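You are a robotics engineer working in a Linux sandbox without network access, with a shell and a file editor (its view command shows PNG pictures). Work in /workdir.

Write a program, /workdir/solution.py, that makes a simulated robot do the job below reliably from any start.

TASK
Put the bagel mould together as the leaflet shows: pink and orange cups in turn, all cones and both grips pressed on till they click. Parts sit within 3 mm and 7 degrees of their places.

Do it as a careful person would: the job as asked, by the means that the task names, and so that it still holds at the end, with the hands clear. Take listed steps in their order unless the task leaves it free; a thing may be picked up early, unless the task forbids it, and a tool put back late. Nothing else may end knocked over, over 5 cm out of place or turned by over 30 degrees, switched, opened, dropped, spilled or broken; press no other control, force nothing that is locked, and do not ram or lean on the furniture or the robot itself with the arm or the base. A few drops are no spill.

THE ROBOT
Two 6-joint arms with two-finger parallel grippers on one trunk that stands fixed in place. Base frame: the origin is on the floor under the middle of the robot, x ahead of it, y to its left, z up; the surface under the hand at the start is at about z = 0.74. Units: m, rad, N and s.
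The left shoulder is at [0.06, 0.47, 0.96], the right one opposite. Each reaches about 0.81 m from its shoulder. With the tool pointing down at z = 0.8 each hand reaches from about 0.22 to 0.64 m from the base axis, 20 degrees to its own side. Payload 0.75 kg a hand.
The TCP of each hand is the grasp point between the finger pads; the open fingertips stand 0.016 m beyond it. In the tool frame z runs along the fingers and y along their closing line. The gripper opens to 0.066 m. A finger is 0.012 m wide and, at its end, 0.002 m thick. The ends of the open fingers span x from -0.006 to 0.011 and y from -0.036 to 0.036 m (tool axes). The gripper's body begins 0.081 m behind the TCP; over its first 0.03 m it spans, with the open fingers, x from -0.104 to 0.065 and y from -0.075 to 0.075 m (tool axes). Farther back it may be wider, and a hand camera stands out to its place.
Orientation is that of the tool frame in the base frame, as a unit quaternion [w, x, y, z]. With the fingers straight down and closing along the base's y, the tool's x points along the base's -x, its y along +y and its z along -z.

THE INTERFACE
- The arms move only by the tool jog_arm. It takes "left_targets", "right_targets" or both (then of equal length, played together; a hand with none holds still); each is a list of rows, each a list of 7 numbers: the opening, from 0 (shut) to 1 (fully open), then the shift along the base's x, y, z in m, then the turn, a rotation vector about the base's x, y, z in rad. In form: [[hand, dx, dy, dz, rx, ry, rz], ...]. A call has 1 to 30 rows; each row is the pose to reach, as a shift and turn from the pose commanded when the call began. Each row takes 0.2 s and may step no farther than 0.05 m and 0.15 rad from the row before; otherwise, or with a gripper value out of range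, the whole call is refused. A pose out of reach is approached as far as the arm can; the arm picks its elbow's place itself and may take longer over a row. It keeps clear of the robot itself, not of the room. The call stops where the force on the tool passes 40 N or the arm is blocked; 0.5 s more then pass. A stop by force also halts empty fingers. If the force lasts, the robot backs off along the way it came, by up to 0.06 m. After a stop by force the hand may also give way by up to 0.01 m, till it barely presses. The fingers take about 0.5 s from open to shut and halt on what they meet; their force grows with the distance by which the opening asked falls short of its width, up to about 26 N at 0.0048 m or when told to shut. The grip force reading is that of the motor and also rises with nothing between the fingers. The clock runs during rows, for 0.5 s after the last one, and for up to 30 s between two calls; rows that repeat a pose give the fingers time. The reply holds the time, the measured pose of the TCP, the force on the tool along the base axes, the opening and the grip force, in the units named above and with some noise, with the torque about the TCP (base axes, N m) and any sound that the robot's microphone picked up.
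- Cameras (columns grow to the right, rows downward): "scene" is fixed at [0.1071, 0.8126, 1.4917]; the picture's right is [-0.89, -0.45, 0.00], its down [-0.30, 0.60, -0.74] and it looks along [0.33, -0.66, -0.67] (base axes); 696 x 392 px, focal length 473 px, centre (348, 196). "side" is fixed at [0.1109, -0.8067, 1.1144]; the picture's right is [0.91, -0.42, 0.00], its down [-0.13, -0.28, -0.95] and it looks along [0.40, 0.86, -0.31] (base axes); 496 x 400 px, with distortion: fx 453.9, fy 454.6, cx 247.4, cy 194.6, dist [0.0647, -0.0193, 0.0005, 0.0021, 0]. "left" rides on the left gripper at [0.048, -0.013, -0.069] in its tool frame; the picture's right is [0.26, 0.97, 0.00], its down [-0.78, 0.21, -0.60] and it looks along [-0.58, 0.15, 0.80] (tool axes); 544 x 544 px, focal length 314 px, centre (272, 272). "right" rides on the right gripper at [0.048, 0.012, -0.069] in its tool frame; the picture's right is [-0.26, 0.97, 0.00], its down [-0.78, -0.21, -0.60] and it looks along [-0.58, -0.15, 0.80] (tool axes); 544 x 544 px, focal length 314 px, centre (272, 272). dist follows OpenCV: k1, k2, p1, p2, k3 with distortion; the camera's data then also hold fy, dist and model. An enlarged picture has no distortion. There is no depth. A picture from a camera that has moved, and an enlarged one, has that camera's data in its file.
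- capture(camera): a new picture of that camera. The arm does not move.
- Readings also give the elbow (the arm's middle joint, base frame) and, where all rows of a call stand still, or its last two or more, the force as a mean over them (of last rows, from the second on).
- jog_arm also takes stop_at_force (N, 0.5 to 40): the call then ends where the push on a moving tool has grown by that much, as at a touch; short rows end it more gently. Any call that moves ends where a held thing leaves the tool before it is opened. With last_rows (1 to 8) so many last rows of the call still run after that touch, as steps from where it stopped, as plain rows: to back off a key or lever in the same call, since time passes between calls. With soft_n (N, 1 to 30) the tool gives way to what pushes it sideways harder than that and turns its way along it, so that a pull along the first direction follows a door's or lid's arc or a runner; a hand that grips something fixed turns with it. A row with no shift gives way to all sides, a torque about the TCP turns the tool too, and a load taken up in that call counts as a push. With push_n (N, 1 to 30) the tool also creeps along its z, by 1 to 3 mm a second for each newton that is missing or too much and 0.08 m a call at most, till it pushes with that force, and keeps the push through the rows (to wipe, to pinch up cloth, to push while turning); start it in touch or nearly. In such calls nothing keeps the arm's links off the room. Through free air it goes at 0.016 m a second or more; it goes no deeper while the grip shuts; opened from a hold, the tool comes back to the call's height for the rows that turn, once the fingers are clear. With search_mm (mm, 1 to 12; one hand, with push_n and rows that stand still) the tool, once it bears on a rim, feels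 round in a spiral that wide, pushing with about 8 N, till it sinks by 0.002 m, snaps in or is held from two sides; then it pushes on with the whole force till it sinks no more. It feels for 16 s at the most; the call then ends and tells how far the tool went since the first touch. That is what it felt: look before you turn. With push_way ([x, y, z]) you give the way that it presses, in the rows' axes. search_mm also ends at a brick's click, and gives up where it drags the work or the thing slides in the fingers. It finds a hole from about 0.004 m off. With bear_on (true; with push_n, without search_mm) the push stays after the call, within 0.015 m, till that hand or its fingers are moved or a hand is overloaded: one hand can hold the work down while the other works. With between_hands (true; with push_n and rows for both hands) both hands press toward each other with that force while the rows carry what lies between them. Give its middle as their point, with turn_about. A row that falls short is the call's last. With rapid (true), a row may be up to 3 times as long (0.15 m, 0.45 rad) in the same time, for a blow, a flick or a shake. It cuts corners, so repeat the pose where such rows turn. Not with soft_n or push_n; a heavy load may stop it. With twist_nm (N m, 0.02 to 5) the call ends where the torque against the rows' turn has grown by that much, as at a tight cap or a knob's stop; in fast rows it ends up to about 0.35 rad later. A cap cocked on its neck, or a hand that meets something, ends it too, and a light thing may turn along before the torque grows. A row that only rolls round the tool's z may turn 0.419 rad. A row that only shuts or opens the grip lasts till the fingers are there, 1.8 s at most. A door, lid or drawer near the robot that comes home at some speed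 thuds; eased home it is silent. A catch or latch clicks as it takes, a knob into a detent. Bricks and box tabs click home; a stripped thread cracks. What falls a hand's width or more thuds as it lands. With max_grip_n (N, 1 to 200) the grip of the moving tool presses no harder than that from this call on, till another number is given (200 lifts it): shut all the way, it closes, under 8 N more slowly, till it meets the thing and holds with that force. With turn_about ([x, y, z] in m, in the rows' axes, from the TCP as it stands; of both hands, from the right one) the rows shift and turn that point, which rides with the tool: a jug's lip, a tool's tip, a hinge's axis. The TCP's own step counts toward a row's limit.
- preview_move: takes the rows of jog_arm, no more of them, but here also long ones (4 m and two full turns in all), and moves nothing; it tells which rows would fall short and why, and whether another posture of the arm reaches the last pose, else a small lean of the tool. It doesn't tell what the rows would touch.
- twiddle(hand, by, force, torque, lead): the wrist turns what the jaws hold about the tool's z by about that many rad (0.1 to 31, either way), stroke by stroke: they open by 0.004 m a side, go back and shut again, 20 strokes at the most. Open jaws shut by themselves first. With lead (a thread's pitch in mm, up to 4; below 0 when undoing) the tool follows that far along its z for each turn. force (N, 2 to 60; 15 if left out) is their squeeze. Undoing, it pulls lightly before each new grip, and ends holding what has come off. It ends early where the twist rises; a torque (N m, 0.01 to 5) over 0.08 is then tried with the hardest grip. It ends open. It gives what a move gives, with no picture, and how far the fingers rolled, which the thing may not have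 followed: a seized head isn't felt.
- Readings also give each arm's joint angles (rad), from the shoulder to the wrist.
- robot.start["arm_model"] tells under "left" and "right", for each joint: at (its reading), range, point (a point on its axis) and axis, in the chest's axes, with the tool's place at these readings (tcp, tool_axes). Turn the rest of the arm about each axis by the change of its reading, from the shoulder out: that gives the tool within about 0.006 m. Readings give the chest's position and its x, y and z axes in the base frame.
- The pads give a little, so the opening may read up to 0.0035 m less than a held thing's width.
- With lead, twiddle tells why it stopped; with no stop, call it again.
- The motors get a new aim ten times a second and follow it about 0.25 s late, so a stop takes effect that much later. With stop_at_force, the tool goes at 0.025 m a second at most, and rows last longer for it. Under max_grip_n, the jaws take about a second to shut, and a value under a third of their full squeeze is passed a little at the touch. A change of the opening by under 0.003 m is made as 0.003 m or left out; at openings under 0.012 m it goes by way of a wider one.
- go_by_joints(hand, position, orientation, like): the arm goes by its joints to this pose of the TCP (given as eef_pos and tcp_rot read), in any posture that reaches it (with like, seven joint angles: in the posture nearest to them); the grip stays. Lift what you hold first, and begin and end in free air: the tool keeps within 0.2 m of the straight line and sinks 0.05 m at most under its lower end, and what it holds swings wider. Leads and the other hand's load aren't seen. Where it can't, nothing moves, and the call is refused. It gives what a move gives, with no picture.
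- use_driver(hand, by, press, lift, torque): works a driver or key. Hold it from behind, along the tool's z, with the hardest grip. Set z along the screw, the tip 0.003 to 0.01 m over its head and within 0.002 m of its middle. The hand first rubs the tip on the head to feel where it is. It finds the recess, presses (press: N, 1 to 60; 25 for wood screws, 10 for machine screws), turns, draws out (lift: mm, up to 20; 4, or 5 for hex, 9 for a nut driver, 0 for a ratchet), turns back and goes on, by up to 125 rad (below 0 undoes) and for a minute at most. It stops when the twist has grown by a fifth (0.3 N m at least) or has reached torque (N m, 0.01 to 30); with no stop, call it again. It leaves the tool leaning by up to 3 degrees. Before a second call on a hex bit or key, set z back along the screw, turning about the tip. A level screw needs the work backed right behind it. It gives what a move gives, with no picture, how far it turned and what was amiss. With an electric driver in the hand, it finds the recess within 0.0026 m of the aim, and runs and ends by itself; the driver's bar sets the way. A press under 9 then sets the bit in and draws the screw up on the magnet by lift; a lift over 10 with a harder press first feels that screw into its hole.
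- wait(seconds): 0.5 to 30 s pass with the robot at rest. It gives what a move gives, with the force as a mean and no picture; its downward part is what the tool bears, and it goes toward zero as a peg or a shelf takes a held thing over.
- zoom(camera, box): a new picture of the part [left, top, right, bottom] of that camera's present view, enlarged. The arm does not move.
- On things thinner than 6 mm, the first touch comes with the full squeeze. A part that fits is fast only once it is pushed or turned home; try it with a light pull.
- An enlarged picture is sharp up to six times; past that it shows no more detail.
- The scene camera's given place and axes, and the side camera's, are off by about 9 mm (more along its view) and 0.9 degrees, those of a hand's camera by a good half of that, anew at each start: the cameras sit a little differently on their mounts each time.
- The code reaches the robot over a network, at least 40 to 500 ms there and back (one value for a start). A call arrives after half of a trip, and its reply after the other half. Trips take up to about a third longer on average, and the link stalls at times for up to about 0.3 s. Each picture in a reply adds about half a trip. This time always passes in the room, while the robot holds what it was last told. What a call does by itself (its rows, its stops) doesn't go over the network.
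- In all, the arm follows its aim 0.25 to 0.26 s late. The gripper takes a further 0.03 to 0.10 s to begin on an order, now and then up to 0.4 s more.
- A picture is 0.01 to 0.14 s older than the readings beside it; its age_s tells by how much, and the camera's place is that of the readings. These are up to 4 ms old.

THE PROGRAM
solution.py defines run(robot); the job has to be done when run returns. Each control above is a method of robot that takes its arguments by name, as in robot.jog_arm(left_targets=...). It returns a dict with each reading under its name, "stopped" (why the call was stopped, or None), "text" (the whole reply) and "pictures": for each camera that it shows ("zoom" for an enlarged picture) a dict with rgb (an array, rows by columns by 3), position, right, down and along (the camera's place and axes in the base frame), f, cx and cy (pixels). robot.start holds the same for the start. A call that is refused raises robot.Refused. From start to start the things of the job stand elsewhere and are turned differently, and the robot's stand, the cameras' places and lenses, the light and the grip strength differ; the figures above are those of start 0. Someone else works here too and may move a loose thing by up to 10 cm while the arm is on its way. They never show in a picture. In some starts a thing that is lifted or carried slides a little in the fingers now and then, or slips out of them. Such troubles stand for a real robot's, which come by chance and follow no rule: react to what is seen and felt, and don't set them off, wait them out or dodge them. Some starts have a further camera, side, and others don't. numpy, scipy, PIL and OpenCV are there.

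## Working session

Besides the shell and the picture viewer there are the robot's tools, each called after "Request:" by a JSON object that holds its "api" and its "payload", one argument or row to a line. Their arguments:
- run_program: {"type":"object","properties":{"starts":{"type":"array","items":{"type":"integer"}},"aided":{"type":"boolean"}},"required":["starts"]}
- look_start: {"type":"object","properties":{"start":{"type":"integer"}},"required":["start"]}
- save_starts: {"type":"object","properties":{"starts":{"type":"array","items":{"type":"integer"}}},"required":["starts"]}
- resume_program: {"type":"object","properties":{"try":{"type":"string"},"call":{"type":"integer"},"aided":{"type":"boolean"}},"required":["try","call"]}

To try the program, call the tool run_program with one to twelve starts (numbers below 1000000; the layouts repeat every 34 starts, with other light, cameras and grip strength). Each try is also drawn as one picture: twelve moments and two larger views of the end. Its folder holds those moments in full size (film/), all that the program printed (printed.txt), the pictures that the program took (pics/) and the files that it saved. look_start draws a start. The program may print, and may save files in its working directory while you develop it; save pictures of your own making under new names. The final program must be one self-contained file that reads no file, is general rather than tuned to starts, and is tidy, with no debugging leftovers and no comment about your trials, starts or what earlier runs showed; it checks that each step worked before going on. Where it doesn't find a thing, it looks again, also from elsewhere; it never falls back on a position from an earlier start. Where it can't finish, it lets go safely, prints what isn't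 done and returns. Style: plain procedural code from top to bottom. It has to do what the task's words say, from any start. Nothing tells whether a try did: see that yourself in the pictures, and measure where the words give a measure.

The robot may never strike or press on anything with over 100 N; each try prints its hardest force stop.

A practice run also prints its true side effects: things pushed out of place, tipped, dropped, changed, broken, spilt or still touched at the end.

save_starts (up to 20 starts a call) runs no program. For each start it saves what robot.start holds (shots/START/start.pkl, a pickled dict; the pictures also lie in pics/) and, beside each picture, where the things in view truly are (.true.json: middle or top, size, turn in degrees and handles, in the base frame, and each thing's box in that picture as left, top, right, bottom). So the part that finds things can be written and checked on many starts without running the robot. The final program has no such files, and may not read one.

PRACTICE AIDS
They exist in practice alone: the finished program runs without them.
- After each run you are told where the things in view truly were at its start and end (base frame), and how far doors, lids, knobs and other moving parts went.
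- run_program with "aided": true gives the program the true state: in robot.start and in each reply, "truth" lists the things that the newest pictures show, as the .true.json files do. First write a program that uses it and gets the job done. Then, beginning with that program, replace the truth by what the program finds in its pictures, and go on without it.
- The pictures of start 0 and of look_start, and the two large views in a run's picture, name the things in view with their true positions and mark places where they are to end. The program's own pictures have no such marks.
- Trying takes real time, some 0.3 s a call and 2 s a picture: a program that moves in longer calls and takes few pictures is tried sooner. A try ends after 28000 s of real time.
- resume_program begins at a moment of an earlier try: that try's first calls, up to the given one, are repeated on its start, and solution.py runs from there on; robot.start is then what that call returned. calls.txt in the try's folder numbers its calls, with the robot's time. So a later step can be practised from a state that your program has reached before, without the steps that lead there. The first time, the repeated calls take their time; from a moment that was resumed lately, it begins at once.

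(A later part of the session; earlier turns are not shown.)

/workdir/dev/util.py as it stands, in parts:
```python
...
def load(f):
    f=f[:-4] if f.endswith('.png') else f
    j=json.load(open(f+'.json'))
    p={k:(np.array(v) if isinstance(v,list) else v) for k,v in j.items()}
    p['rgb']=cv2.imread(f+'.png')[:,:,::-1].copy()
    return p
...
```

View /workdir/runs/009_start12/film.png

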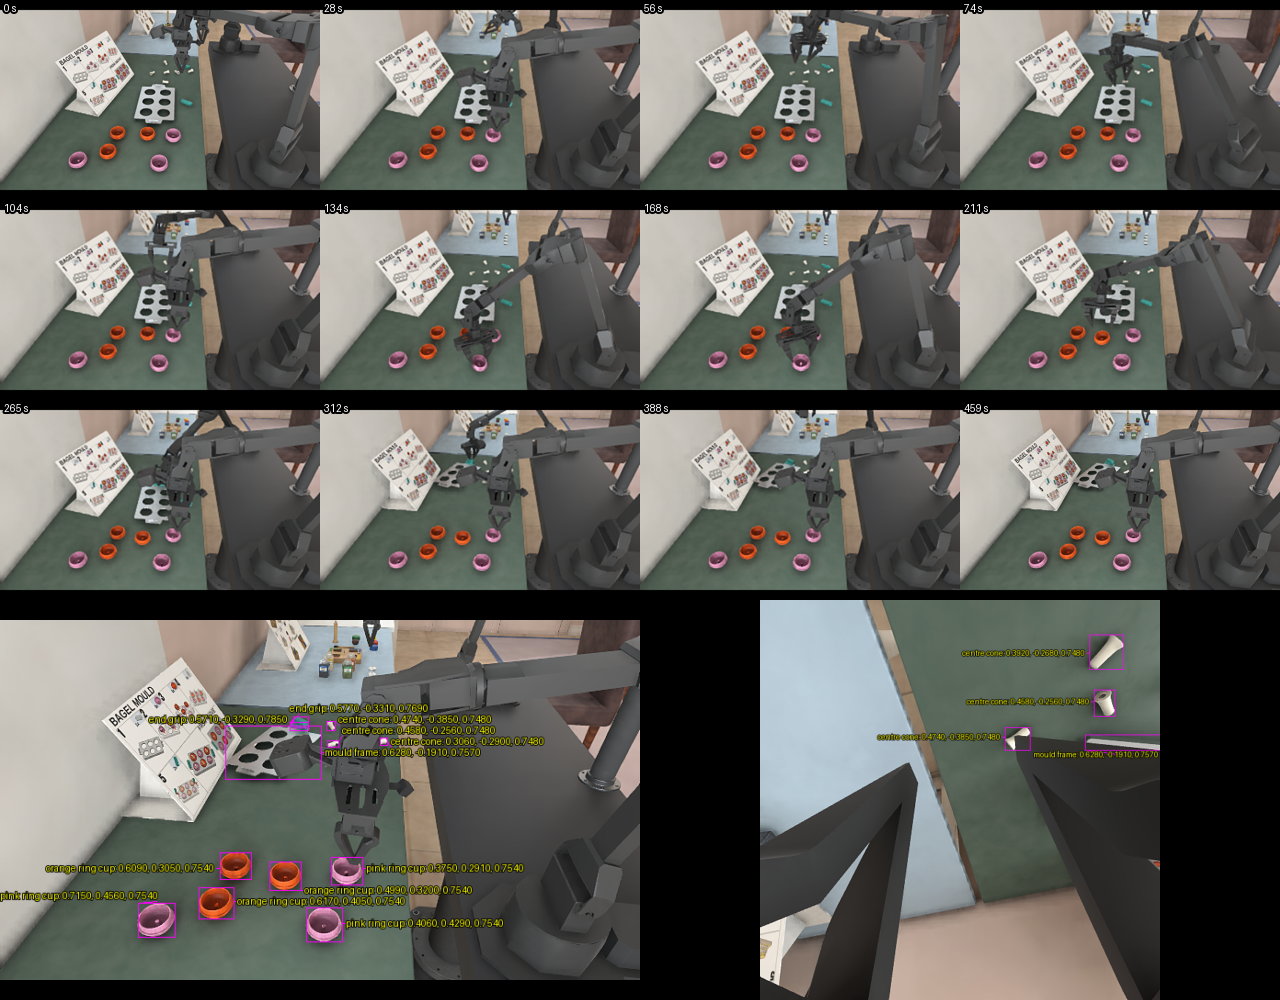

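```bash
cd /workdir/runs; python3 - <<'E'
import pickle,glob,re,collections
for d in sorted(glob.glob('009_*')):
    L=pickle.load(open(d+'/log.pkl','rb'))
    for i,(n,kw,r) in enumerate(L):
        ex={k:v for k,v in r.items() if not k.startswith(('left_','right_','chest')) and k not in('text','time_s','pictures','real')}
        if any(v for v in ex.values()): print(d,i+1,n,ex)
L=pickle.load(open('009_start12/log.pkl','rb'))
print(L[149][2]['text'])
E
ls 009_start12/pics | tr '\n' ' '
```

```text
009_start12 1 jog_arm {'stopped': None, "left joints allow a turn about the tool's z of": [2.967, -2.967]}
009_start12 2 jog_arm {'stopped': None, "right joints allow a turn about the tool's z of": [4.189, -1.745]}
009_start12 4 jog_arm {'stopped': None, "right joints allow a turn about the tool's z of": [2.793, -3.142]}
009_start12 5 jog_arm {'stopped': None, "right joints allow a turn about the tool's z of": [1.745, -4.363]}
009_start12 7 jog_arm {'stopped': None, "right joints allow a turn about the tool's z of": [1.047, -5.061]}
009_start12 9 jog_arm {'stopped': None, "right joints allow a turn about the tool's z of": [2.967, -2.967]}
009_start12 10 jog_arm {'stopped': None, "right joints allow a turn about the tool's z of": [4.887, -1.222]}
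009_start12 12 jog_arm {'stopped': None, "right joints allow a turn about the tool's z of": [3.84, -2.094]}
009_start12 13 jog_arm {'stopped': None, "right joints allow a turn about the tool's z of": [2.967, -2.967]}
009_start12 14 jog_arm {'stopped': None, "left joints allow a turn about the tool's z of": [1.745, -4.189]}
009_start12 16 jog_arm {'stopped': None, "left joints allow a turn about the tool's z of": [3.142, -2.967]}
009_start12 17 jog_arm {'stopped': None, "left joints allow a turn about the tool's z of": [4.363, -1.745]}
009_start12 19 jog_arm {'stopped': None, "left joints allow a turn about the tool's z of": [4.887, -1.047]}
009_start12 21 jog_arm {'stopped': None, "left joints allow a turn about the tool's z of": [2.967, -2.967]}
009_start12 22 jog_arm {'stopped': None, "left joints allow a turn about the tool's z of": [1.222, -4.887]}
009_start12 24 jog_arm {'stopped': None, "left joints allow a turn about the tool's z of": [1.047, -5.061]}
009_start12 26 jog_arm {'stopped': None, "left joints allow a turn about the tool's z of": [0.524, -5.411]}
009_start12 28 jog_arm {'stopped': None, "left joints allow a turn about the tool's z of": [3.142, -2.793]}
009_start12 29 jog_arm {'stopped': None, "left joints allow a turn about the tool's z of": [5.411, -0.524]}
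009_start12 31 jog_arm {'stopped': None, "left joints allow a turn about the tool's z of": [4.887, -1.222]}
009_start12 33 jog_arm {'stopped': None, "left joints allow a turn about the tool's z of": [3.84, -2.269]}
009_start12 34 jog_arm {'stopped': None, "left joints allow a turn about the tool's z of": [2.967, -2.967]}
009_start12 35 jog_arm {'stopped': None, "right joints allow a turn about the tool's z of": [4.014, -1.92]}
009_start12 36 jog_arm {'stopped': None, "right joints allow a turn about the tool's z of": [5.061, -1.047]}
009_start12 38 jog_arm {'stopped': None, "right joints allow a turn about the tool's z of": [4.712, -1.396]}
009_start12 40 jog_arm {'stopped': None, "right joints allow a turn about the tool's z of": [3.665, -2.269]}
009_start12 42 jog_arm {'stopped': None, "right joints allow a turn about the tool's z of": [2.094, -3.84]}
009_start12 43 jog_arm {'stopped': None, "right joints allow a turn about the tool's z of": [0.698, -5.236]}
009_start12 45 jog_arm {'stopped': None, "right joints allow a turn about the tool's z of": [2.967, -2.967]}
009_start12 46 jog_arm {'stopped': None, "left joints allow a turn about the tool's z of": [2.269, -3.665]}
009_start12 48 jog_arm {'stopped': None, "left joints allow a turn about the tool's z of": [2.269, -3.665]}
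009_start12 49 jog_arm {'stopped': None, "left joints allow a turn about the tool's z of": [2.269, -3.665]}
009_start12 50 jog_arm {'stopped': None, "left joints allow a turn about the tool's z of": [2.269, -3.665]}
009_start12 51 jog_arm {'stopped': None, "left joints allow a turn about the tool's z of": [2.269, -3.665]}
009_start12 52 jog_arm {'stopped': None, "left joints allow a turn about the tool's z of": [2.269, -3.665]}
009_start12 53 jog_arm {'stopped': None, "left joints allow a turn about the tool's z of": [2.269, -3.665]}
009_start12 54 jog_arm {'stopped': None, "left joints allow a turn about the tool's z of": [2.269, -3.665]}
009_start12 55 jog_arm {'stopped': None, "left joints allow a turn about the tool's z of": [2.269, -3.665]}
009_start12 56 jog_arm {'stopped': None, "left joints allow a turn about the tool's z of": [2.269, -3.665]}
009_start12 57 jog_arm {'stopped': None, "left joints allow a turn about the tool's z of": [2.269, -3.665]}
009_start12 59 jog_arm {'stopped': None, "left joints allow a turn about the tool's z of": [2.269, -3.665]}
009_start12 60 jog_arm {'stopped': None, "left joints allow a turn about the tool's z of": [2.269, -3.665]}
009_start12 61 jog_arm {'stopped': None, "left joints allow a turn about the tool's z of": [2.269, -3.665]}
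009_start12 62 jog_arm {'stopped': None, "left joints allow a turn about the tool's z of": [2.269, -3.665]}
009_start12 63 jog_arm {'stopped': None, "left joints allow a turn about the tool's z of": [2.269, -3.665]}
009_start12 64 jog_arm {'stopped': None, "left joints allow a turn about the tool's z of": [2.269, -3.665]}
009_start12 65 jog_arm {'stopped': None, "left joints allow a turn about the tool's z of": [2.269, -3.665]}
009_start12 67 jog_arm {'stopped': None, "left joints allow a turn about the tool's z of": [2.269, -3.665]}
009_start12 68 jog_arm {'stopped': None, "left joints allow a turn about the tool's z of": [2.269, -3.665]}
009_start12 69 jog_arm {'stopped': None, "left joints allow a turn about the tool's z of": [2.269, -3.665]}
009_start12 70 jog_arm {'stopped': None, "left joints allow a turn about the tool's z of": [2.269, -3.665]}
009_start12 71 jog_arm {'stopped': None, "left joints allow a turn about the tool's z of": [2.269, -3.665]}
009_start12 72 jog_arm {'stopped': None, "left joints allow a turn about the tool's z of": [2.269, -3.665]}
009_start12 73 jog_arm {'stopped': None, "left joints allow a turn about the tool's z of": [2.269, -3.665]}
009_start12 74 jog_arm {'stopped': None, "left joints allow a turn about the tool's z of": [2.269, -3.665]}
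009_start12 75 jog_arm {'stopped': None, "left joints allow a turn about the tool's z of": [2.269, -3.665]}
009_start12 76 jog_arm {'stopped': None, "left joints allow a turn about the tool's z of": [2.269, -3.665]}
009_start12 78 jog_arm {'stopped': None, "left joints allow a turn about the tool's z of": [2.269, -3.665]}
009_start12 79 jog_arm {'stopped': None, "left joints allow a turn about the tool's z of": [2.269, -3.665]}
009_start12 80 jog_arm {'stopped': None, "left joints allow a turn about the tool's z of": [2.269, -3.665]}
009_start12 81 jog_arm {'stopped': None, "left joints allow a turn about the tool's z of": [2.269, -3.665]}
009_start12 82 jog_arm {'stopped': None, "left joints allow a turn about the tool's z of": [2.443, -3.665]}
009_start12 83 jog_arm {'stopped': None, "left joints allow a turn about the tool's z of": [2.443, -3.665]}
009_start12 84 jog_arm {'stopped': None, "left joints allow a turn about the tool's z of": [2.443, -3.665]}
009_start12 85 jog_arm {'stopped': None, "left joints allow a turn about the tool's z of": [2.269, -3.665]}
009_start12 86 jog_arm {'stopped': None, "left joints allow a turn about the tool's z of": [2.094, -4.014]}
009_start12 88 jog_arm {'stopped': None, "left joints allow a turn about the tool's z of": [2.094, -3.84]}
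009_start12 89 jog_arm {'stopped': None, "left joints allow a turn about the tool's z of": [2.094, -3.84]}
009_start12 90 jog_arm {'stopped': None, "left joints allow a turn about the tool's z of": [2.094, -3.84]}
009_start12 91 jog_arm {'stopped': None, "left joints allow a turn about the tool's z of": [2.094, -3.84]}
009_start12 92 jog_arm {'stopped': None, "left joints allow a turn about the tool's z of": [2.094, -3.84]}
009_start12 93 jog_arm {'stopped': None, "left joints allow a turn about the tool's z of": [2.094, -3.84]}
009_start12 94 jog_arm {'stopped': None, "left joints allow a turn about the tool's z of": [2.094, -4.014]}
009_start12 95 jog_arm {'stopped': None, "left joints allow a turn about the tool's z of": [2.094, -4.014]}
009_start12 97 jog_arm {'stopped': None, "left joints allow a turn about the tool's z of": [2.094, -3.84]}
009_start12 98 jog_arm {'stopped': None, "left joints allow a turn about the tool's z of": [2.094, -3.84]}
009_start12 99 jog_arm {'stopped': None, "left joints allow a turn about the tool's z of": [2.094, -3.84]}
009_start12 100 jog_arm {'stopped': None, "left joints allow a turn about the tool's z of": [2.094, -3.84]}
009_start12 101 jog_arm {'stopped': None, "left joints allow a turn about the tool's z of": [2.094, -4.014]}
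009_start12 102 jog_arm {'stopped': None, "left joints allow a turn about the tool's z of": [1.571, -4.363]}
009_start12 105 jog_arm {'stopped': None, "left joints allow a turn about the tool's z of": [1.92, -4.014]}
009_start12 107 jog_arm {'stopped': None, "left joints allow a turn about the tool's z of": [1.92, -4.014]}
009_start12 108 jog_arm {'stopped': None, "left joints allow a turn about the tool's z of": [1.92, -4.014]}
009_start12 109 jog_arm {'stopped': None, "left joints allow a turn about the tool's z of": [1.92, -4.014]}
009_start12 110 jog_arm {'stopped': None, "left joints allow a turn about the tool's z of": [1.92, -4.014]}
009_start12 111 jog_arm {'stopped': None, "left joints allow a turn about the tool's z of": [1.92, -4.014]}
009_start12 113 jog_arm {'stopped': None, "left joints allow a turn about the tool's z of": [1.92, -4.014]}
009_start12 114 jog_arm {'stopped': None, "left joints allow a turn about the tool's z of": [1.92, -4.014]}
009_start12 115 jog_arm {'stopped': None, "left joints allow a turn about the tool's z of": [1.92, -4.014]}
009_start12 116 jog_arm {'stopped': None, "left joints allow a turn about the tool's z of": [1.92, -4.014]}
009_start12 117 jog_arm {'stopped': None, "left joints allow a turn about the tool's z of": [1.92, -4.014]}
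009_start12 118 jog_arm {'stopped': None, "left joints allow a turn about the tool's z of": [2.094, -4.014]}
009_start12 119 jog_arm {'stopped': None, "left joints allow a turn about the tool's z of": [2.094, -4.014]}
009_start12 120 jog_arm {'stopped': None, "left joints allow a turn about the tool's z of": [1.92, -4.014]}
009_start12 121 jog_arm {'stopped': None, "left joints allow a turn about the tool's z of": [1.92, -4.014]}
009_start12 122 jog_arm {'stopped': None, "left joints allow a turn about the tool's z of": [1.92, -4.014]}
009_start12 124 jog_arm {'stopped': None, "left joints allow a turn about the tool's z of": [2.094, -4.014]}
009_start12 125 jog_arm {'stopped': None, "left joints allow a turn about the tool's z of": [1.92, -4.014]}
009_start12 126 jog_arm {'stopped': None, "left joints allow a turn about the tool's z of": [2.094, -4.014]}
009_start12 127 jog_arm {'stopped': None, "left joints allow a turn about the tool's z of": [2.094, -4.014]}
009_start12 128 jog_arm {'stopped': None, "left joints allow a turn about the tool's z of": [2.094, -4.014]}
009_start12 129 jog_arm {'stopped': None, "left joints allow a turn about the tool's z of": [1.92, -4.014]}
009_start12 130 jog_arm {'stopped': None, "left joints allow a turn about the tool's z of": [2.967, -2.967]}
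009_start12 131 jog_arm {'stopped': None, "right joints allow a turn about the tool's z of": [2.443, -3.665]}
009_start12 133 jog_arm {'stopped': None, "right joints allow a turn about the tool's z of": [2.443, -3.665]}
009_start12 134 jog_arm {'stopped': None, "right joints allow a turn about the tool's z of": [2.443, -3.665]}
009_start12 135 jog_arm {'stopped': None, "right joints allow a turn about the tool's z of": [2.443, -3.665]}
009_start12 136 jog_arm {'stopped': None, "right joints allow a turn about the tool's z of": [2.443, -3.665]}
009_start12 137 jog_arm {'stopped': None, "right joints allow a turn about the tool's z of": [3.84, -2.094]}
009_start12 138 jog_arm {'stopped': None, "right joints allow a turn about the tool's z of": [5.236, -0.698]}
009_start12 140 jog_arm {'stopped': None, "right joints allow a turn about the tool's z of": [5.061, -0.873]}
009_start12 142 jog_arm {'stopped': None, "right joints allow a turn about the tool's z of": [5.061, -0.873]}
009_start12 143 jog_arm {'stopped': None, "right joints allow a turn about the tool's z of": [5.061, -0.873]}
009_start12 144 jog_arm {'stopped': None, "right joints allow a turn about the tool's z of": [5.061, -0.873]}
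009_start12 145 jog_arm {'stopped': None, "right joints allow a turn about the tool's z of": [5.061, -0.873]}
009_start12 146 jog_arm {'stopped': None, "right joints allow a turn about the tool's z of": [5.061, -0.873]}
009_start12 147 jog_arm {'stopped': None, "right joints allow a turn about the tool's z of": [5.061, -0.873]}
009_start12 148 jog_arm {'stopped': None, "right joints allow a turn about the tool's z of": [5.061, -0.873]}
009_start12 149 jog_arm {'stopped': None, "right joints allow a turn about the tool's z of": [5.061, -0.873]}
009_start12 150 jog_arm {'stopped': None, "right joints allow a turn about the tool's z of": [5.061, -0.873], 'heard': 'snap'}
009_start12 151 jog_arm {'stopped': None, "right joints allow a turn about the tool's z of": [5.061, -0.873]}
009_start12 153 jog_arm {'stopped': None, "right joints allow a turn about the tool's z of": [5.061, -0.873]}
009_start12 154 jog_arm {'stopped': None, "right joints allow a turn about the tool's z of": [5.061, -0.873]}
009_start12 157 jog_arm {'stopped': None, "right joints allow a turn about the tool's z of": [4.887, -1.047], 'heard': 'pop'}
009_start12 159 jog_arm {'stopped': None, "right joints allow a turn about the tool's z of": [4.887, -1.222]}
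009_start12 160 jog_arm {'stopped': None, "right joints allow a turn about the tool's z of": [4.887, -1.047]}
009_start12 161 jog_arm {'stopped': None, "right joints allow a turn about the tool's z of": [4.887, -1.047]}
009_start12 162 jog_arm {'stopped': None, "right joints allow a turn about the tool's z of": [4.887, -1.047]}
009_start12 163 jog_arm {'stopped': None, "right joints allow a turn about the tool's z of": [5.061, -0.873]}
009_start12 165 jog_arm {'stopped': None, "right joints allow a turn about the tool's z of": [4.538, -1.396]}
009_start12 167 jog_arm {'stopped': None, "right joints allow a turn about the tool's z of": [4.538, -1.396]}
009_start12 168 jog_arm {'stopped': None, "right joints allow a turn about the tool's z of": [4.538, -1.396]}
009_start12 169 jog_arm {'stopped': None, "right joints allow a turn about the tool's z of": [4.538, -1.396]}
009_start12 170 jog_arm {'stopped': None, "right joints allow a turn about the tool's z of": [4.538, -1.396]}
009_start12 171 jog_arm {'stopped': None, "right joints allow a turn about the tool's z of": [4.538, -1.396]}
009_start12 172 jog_arm {'stopped': None, "right joints allow a turn about the tool's z of": [4.538, -1.396]}
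009_start12 173 jog_arm {'stopped': None, "right joints allow a turn about the tool's z of": [4.538, -1.396]}
009_start12 174 jog_arm {'stopped': None, "right joints allow a turn about the tool's z of": [4.538, -1.396]}
< truncated lines 139-1131 >
...5.411, -0.524]}
009_start6 137 jog_arm {'stopped': None, "right joints allow a turn about the tool's z of": [5.411, -0.524]}
009_start6 139 jog_arm {'stopped': None, "right joints allow a turn about the tool's z of": [5.411, -0.524]}
009_start6 141 jog_arm {'stopped': None, "right joints allow a turn about the tool's z of": [5.411, -0.524]}
009_start6 142 jog_arm {'stopped': None, "right joints allow a turn about the tool's z of": [5.411, -0.524]}
009_start6 143 jog_arm {'stopped': None, "right joints allow a turn about the tool's z of": [5.411, -0.524]}
009_start6 144 jog_arm {'stopped': None, "right joints allow a turn about the tool's z of": [5.411, -0.524]}
009_start6 145 jog_arm {'stopped': None, "right joints allow a turn about the tool's z of": [5.411, -0.524]}
009_start6 147 jog_arm {'stopped': None, "right joints allow a turn about the tool's z of": [5.411, -0.698]}
009_start6 149 jog_arm {'stopped': None, "right joints allow a turn about the tool's z of": [5.411, -0.698]}
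009_start6 150 jog_arm {'stopped': None, "right joints allow a turn about the tool's z of": [5.411, -0.698]}
009_start6 151 jog_arm {'stopped': None, "right joints allow a turn about the tool's z of": [5.411, -0.698]}
009_start6 152 jog_arm {'stopped': None, "right joints allow a turn about the tool's z of": [5.411, -0.698]}
009_start6 153 jog_arm {'stopped': None, "right joints allow a turn about the tool's z of": [5.411, -0.698]}
009_start6 154 jog_arm {'stopped': None, "right joints allow a turn about the tool's z of": [5.411, -0.698]}
009_start6 155 jog_arm {'stopped': None, "right joints allow a turn about the tool's z of": [5.411, -0.698]}
009_start6 156 jog_arm {'stopped': None, "right joints allow a turn about the tool's z of": [5.411, -0.524]}
009_start6 158 jog_arm {'stopped': None, "right joints allow a turn about the tool's z of": [5.411, -0.698]}
009_start6 160 jog_arm {'stopped': None, "right joints allow a turn about the tool's z of": [5.411, -0.698]}
009_start6 161 jog_arm {'stopped': None, "right joints allow a turn about the tool's z of": [5.411, -0.698]}
009_start6 162 jog_arm {'stopped': None, "right joints allow a turn about the tool's z of": [5.411, -0.698]}
009_start6 163 jog_arm {'stopped': None, "right joints allow a turn about the tool's z of": [5.411, -0.698]}
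009_start6 164 jog_arm {'stopped': None, "right joints allow a turn about the tool's z of": [5.411, -0.698]}
009_start6 165 jog_arm {'stopped': None, "right joints allow a turn about the tool's z of": [5.411, -0.698]}
009_start6 166 jog_arm {'stopped': None, "right joints allow a turn about the tool's z of": [5.411, -0.698]}
009_start6 167 jog_arm {'stopped': None, "right joints allow a turn about the tool's z of": [5.411, -0.698]}
009_start6 168 jog_arm {'stopped': None, "right joints allow a turn about the tool's z of": [5.411, -0.698]}
009_start6 169 jog_arm {'stopped': None, "right joints allow a turn about the tool's z of": [5.411, -0.698]}
009_start6 170 jog_arm {'stopped': None, "right joints allow a turn about the tool's z of": [5.411, -0.698], 'heard': 'snap'}
009_start6 172 jog_arm {'stopped': None, "right joints allow a turn about the tool's z of": [5.411, -0.698]}
009_start6 173 jog_arm {'stopped': None, "right joints allow a turn about the tool's z of": [5.411, -0.698]}
009_start6 176 jog_arm {'stopped': None, "right joints allow a turn about the tool's z of": [5.236, -0.698], 'heard': 'pop'}
009_start6 178 jog_arm {'stopped': None, "right joints allow a turn about the tool's z of": [5.236, -0.873]}
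009_start6 179 jog_arm {'stopped': None, "right joints allow a turn about the tool's z of": [5.236, -0.873]}
009_start6 180 jog_arm {'stopped': None, "right joints allow a turn about the tool's z of": [5.236, -0.873]}
009_start6 181 jog_arm {'stopped': None, "right joints allow a turn about the tool's z of": [5.236, -0.873]}
009_start6 182 jog_arm {'stopped': None, "right joints allow a turn about the tool's z of": [5.061, -0.873]}
009_start6 184 jog_arm {'stopped': None, "right joints allow a turn about the tool's z of": [3.84, -2.269]}
009_start6 185 jog_arm {'stopped': None, "right joints allow a turn about the tool's z of": [2.967, -3.142]}
009_start6 187 jog_arm {'stopped': None, "right joints allow a turn about the tool's z of": [2.967, -3.142]}
009_start6 188 jog_arm {'stopped': None, "right joints allow a turn about the tool's z of": [2.967, -3.142]}
009_start6 189 jog_arm {'stopped': None, "right joints allow a turn about the tool's z of": [2.967, -3.142]}
009_start6 190 jog_arm {'stopped': None, "right joints allow a turn about the tool's z of": [2.967, -3.142]}
009_start6 191 jog_arm {'stopped': None, "right joints allow a turn about the tool's z of": [2.443, -3.491]}
009_start6 194 jog_arm {'stopped': None, "right joints allow a turn about the tool's z of": [2.443, -3.491]}
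009_start6 196 jog_arm {'stopped': None, "right joints allow a turn about the tool's z of": [2.618, -3.491]}
009_start6 197 jog_arm {'stopped': None, "right joints allow a turn about the tool's z of": [2.618, -3.491]}
009_start6 198 jog_arm {'stopped': None, "right joints allow a turn about the tool's z of": [2.618, -3.491]}
009_start6 199 jog_arm {'stopped': None, "right joints allow a turn about the tool's z of": [2.443, -3.491]}
009_start6 200 jog_arm {'stopped': None, "right joints allow a turn about the tool's z of": [2.443, -3.491]}
009_start6 202 jog_arm {'stopped': None, "right joints allow a turn about the tool's z of": [4.189, -1.92]}
009_start6 204 jog_arm {'stopped': None, "right joints allow a turn about the tool's z of": [2.793, -3.316]}
009_start6 205 jog_arm {'stopped': None, "right joints allow a turn about the tool's z of": [1.571, -4.363]}
009_start6 207 jog_arm {'stopped': None, "right joints allow a turn about the tool's z of": [0.873, -5.061]}
009_start6 209 jog_arm {'stopped': None, "right joints allow a turn about the tool's z of": [2.967, -3.142]}
009_start6 210 jog_arm {'stopped': None, "right joints allow a turn about the tool's z of": [4.712, -1.222]}
009_start6 212 jog_arm {'stopped': None, "right joints allow a turn about the tool's z of": [3.84, -2.269]}
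009_start6 213 jog_arm {'stopped': None, "right joints allow a turn about the tool's z of": [2.967, -2.967]}
009_start6 214 jog_arm {'stopped': None, "left joints allow a turn about the tool's z of": [1.745, -4.189]}
009_start6 216 jog_arm {'stopped': None, "left joints allow a turn about the tool's z of": [2.967, -2.967]}
009_start6 217 jog_arm {'stopped': None, "left joints allow a turn about the tool's z of": [4.189, -1.745]}
009_start6 219 jog_arm {'stopped': None, "left joints allow a turn about the tool's z of": [4.887, -1.047]}
009_start6 221 jog_arm {'stopped': None, "left joints allow a turn about the tool's z of": [2.967, -2.967]}
009_start6 222 jog_arm {'stopped': None, "left joints allow a turn about the tool's z of": [1.047, -4.887]}
009_start6 224 jog_arm {'stopped': None, "left joints allow a turn about the tool's z of": [2.094, -3.84]}
009_start6 225 jog_arm {'stopped': None, "left joints allow a turn about the tool's z of": [2.967, -2.967]}
009_start6 226 jog_arm {'stopped': None, "right joints allow a turn about the tool's z of": [4.189, -1.92]}
009_start6 228 jog_arm {'stopped': None, "right joints allow a turn about the tool's z of": [2.793, -3.142]}
009_start6 229 jog_arm {'stopped': None, "right joints allow a turn about the tool's z of": [1.571, -4.363]}
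009_start6 231 jog_arm {'stopped': None, "right joints allow a turn about the tool's z of": [0.873, -5.061]}
009_start6 233 jog_arm {'stopped': None, "right joints allow a turn about the tool's z of": [2.967, -3.142]}
009_start6 234 jog_arm {'stopped': None, "right joints allow a turn about the tool's z of": [4.712, -1.222]}
009_start6 236 jog_arm {'stopped': None, "right joints allow a turn about the tool's z of": [3.84, -2.269]}
009_start6 237 jog_arm {'stopped': None, "right joints allow a turn about the tool's z of": [2.967, -2.967]}
009_start6 238 jog_arm {'stopped': None, "left joints allow a turn about the tool's z of": [1.745, -4.189]}
009_start6 240 jog_arm {'stopped': None, "left joints allow a turn about the tool's z of": [2.967, -2.967]}
009_start6 241 jog_arm {'stopped': None, "left joints allow a turn about the tool's z of": [4.189, -1.745]}
009_start6 243 jog_arm {'stopped': None, "left joints allow a turn about the tool's z of": [4.887, -1.047]}
009_start6 245 jog_arm {'stopped': None, "left joints allow a turn about the tool's z of": [2.967, -2.967]}
009_start6 246 jog_arm {'stopped': None, "left joints allow a turn about the tool's z of": [1.047, -4.887]}
009_start6 248 jog_arm {'stopped': None, "left joints allow a turn about the tool's z of": [2.094, -3.84]}
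009_start6 249 jog_arm {'stopped': None, "left joints allow a turn about the tool's z of": [2.967, -2.967]}
009_start6 250 jog_arm {'stopped': None, "right joints allow a turn about the tool's z of": [4.189, -1.92]}
009_start6 252 jog_arm {'stopped': None, "right joints allow a turn about the tool's z of": [2.793, -3.142]}
009_start6 253 jog_arm {'stopped': None, "right joints allow a turn about the tool's z of": [1.571, -4.363]}
009_start6 255 jog_arm {'stopped': None, "right joints allow a turn about the tool's z of": [0.873, -5.061]}
009_start6 257 jog_arm {'stopped': None, "right joints allow a turn about the tool's z of": [2.967, -3.142]}
009_start6 258 jog_arm {'stopped': None, "right joints allow a turn about the tool's z of": [4.712, -1.222]}
009_start6 260 jog_arm {'stopped': None, "right joints allow a turn about the tool's z of": [3.84, -2.269]}
009_start6 261 jog_arm {'stopped': None, "right joints allow a turn about the tool's z of": [2.967, -2.967]}
009_start6 262 jog_arm {'stopped': None, "left joints allow a turn about the tool's z of": [1.745, -4.189]}
009_start6 264 jog_arm {'stopped': None, "left joints allow a turn about the tool's z of": [2.967, -2.967]}
009_start6 265 jog_arm {'stopped': None, "left joints allow a turn about the tool's z of": [4.189, -1.745]}
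009_start6 267 jog_arm {'stopped': None, "left joints allow a turn about the tool's z of": [4.887, -1.047]}
009_start6 269 jog_arm {'stopped': None, "left joints allow a turn about the tool's z of": [2.967, -2.967]}
009_start6 270 jog_arm {'stopped': None, "left joints allow a turn about the tool's z of": [1.047, -4.887]}
009_start6 272 jog_arm {'stopped': None, "left joints allow a turn about the tool's z of": [2.094, -3.84]}
009_start6 273 jog_arm {'stopped': None, "left joints allow a turn about the tool's z of": [2.967, -2.967]}
009_start6 274 jog_arm {'stopped': None, "right joints allow a turn about the tool's z of": [4.189, -1.92]}
009_start6 276 jog_arm {'stopped': None, "right joints allow a turn about the tool's z of": [2.793, -3.142]}
009_start6 277 jog_arm {'stopped': None, "right joints allow a turn about the tool's z of": [1.571, -4.363]}
009_start6 279 jog_arm {'stopped': None, "right joints allow a turn about the tool's z of": [0.873, -5.061]}
009_start6 281 jog_arm {'stopped': None, "right joints allow a turn about the tool's z of": [2.967, -3.142]}
009_start6 282 jog_arm {'stopped': None, "right joints allow a turn about the tool's z of": [4.712, -1.222]}
009_start6 284 jog_arm {'stopped': None, "right joints allow a turn about the tool's z of": [3.84, -2.269]}
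009_start6 285 jog_arm {'stopped': None, "right joints allow a turn about the tool's z of": [2.967, -2.967]}
009_start6 286 jog_arm {'stopped': None, "left joints allow a turn about the tool's z of": [1.745, -4.189]}
009_start6 288 jog_arm {'stopped': None, "left joints allow a turn about the tool's z of": [2.967, -2.967]}
009_start6 289 jog_arm {'stopped': None, "left joints allow a turn about the tool's z of": [4.189, -1.745]}
009_start6 291 jog_arm {'stopped': None, "left joints allow a turn about the tool's z of": [4.887, -1.047]}
009_start6 293 jog_arm {'stopped': None, "left joints allow a turn about the tool's z of": [2.967, -2.967]}
009_start6 294 jog_arm {'stopped': None, "left joints allow a turn about the tool's z of": [1.047, -4.887]}
009_start6 296 jog_arm {'stopped': None, "left joints allow a turn about the tool's z of": [2.094, -3.84]}
009_start6 297 jog_arm {'stopped': None, "left joints allow a turn about the tool's z of": [2.967, -2.967]}
009_start6 298 jog_arm {'stopped': None, "right joints allow a turn about the tool's z of": [2.967, -2.967]}
time_s: 269.0
left_eef_pos: [0.3594, 0.4693, 1.0152]
left_tcp_rot: [0.023, 0.001, 1.0, -0.002]
left_force: [1.6, 0.0, -0.5]
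left_wrist_torque: [0.01, -0.06, 0.0]
left_finger_gap: 0.066
left_grasp_force: 0.1
left_joint angles: [0.0, -0.213, 0.0, 1.955, 0.003, 1.354, -0.003]
left_elbow: [0.055, 0.4701, 1.2659]
right_eef_pos: [0.4767, -0.0719, 0.7778]
right_tcp_rot: [-0.002, 0.981, 0.014, 0.192]
right_force: [5.4, 4.2, 19.7]
right_wrist_torque: [0.08, -0.06, 0.0]
right_finger_gap: 0.0192
right_grasp_force: 28.2
right_joint angles: [0.859, 0.846, 0.0, 1.253, -0.393, 0.815, -2.073]
right_elbow: [0.233, -0.2701, 1.1139]
right joints allow a turn about the tool's z of: [5.061, -0.873]
chest position: [-0.0003, 0.0002, 0.9599]
chest axes: [[1.0, 0.0, 0.0002], [0.0, 1.0, -0.0001], [-0.0002, 0.0001, 1.0]]
heard: snap
000_left.json 000_left.png 000_right.json 000_right.png 000_scene.json 000_scene.png 000_side.json 000_side.png 004_right.json 004_right.png 008_right.json 008_right.png 010_right.json 010_right.png 014_right.json 014_right.png 020_left.json 020_left.png 024_left.json 024_left.png 027_left.json 027_left.png 031_left.json 031_left.png 035_left.json 035_left.png 037_left.json 037_left.png 041_left.json 041_left.png 044_left.json 044_left.png 051_right.json 051_right.png 053_right.json 053_right.png 056_right.json 056_right.png 060_right.json 060_right.png 064_left.json 064_left.png 077_left.json 077_left.png 086_left.json 086_left.png 099_left.json 099_left.png 111_left.json 111_left.png 121_left.json 121_left.png 129_left.json 129_left.png 130_left.json 130_left.png 132_left.json 132_left.png 139_left.json 139_left.png 151_left.json 151_left.png 161_right.json 161_right.png 169_right.json 169_right.png 171_right.json 171_right.png 183_right.json 183_right.png 186_right.json 186_right.png 187_right.json 187_right.png 189_right.json 189_right.png 196_right.json 196_right.png 198_right.json 198_right.png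 209_right.json 209_right.png 210_right.json 210_right.png 212_right.json 212_right.png 219_right.json 219_right.png 221_right.json 221_right.png 224_right.json 224_right.png 226_right.json 226_right.png 230_right.json 230_right.png 235_left.json 235_left.png 238_left.json 238_left.png 240_left.json 240_left.png 244_left.json 244_left.png 248_right.json 248_right.png 251_right.json 251_right.png 254_right.json 254_right.png 256_right.json 256_right.png 260_right.json 260_right.png 264_left.json 264_left.png 267_left.json 267_left.png 270_left.json 270_left.png 273_left.json 273_left.png 277_right.json 277_right.png 
```

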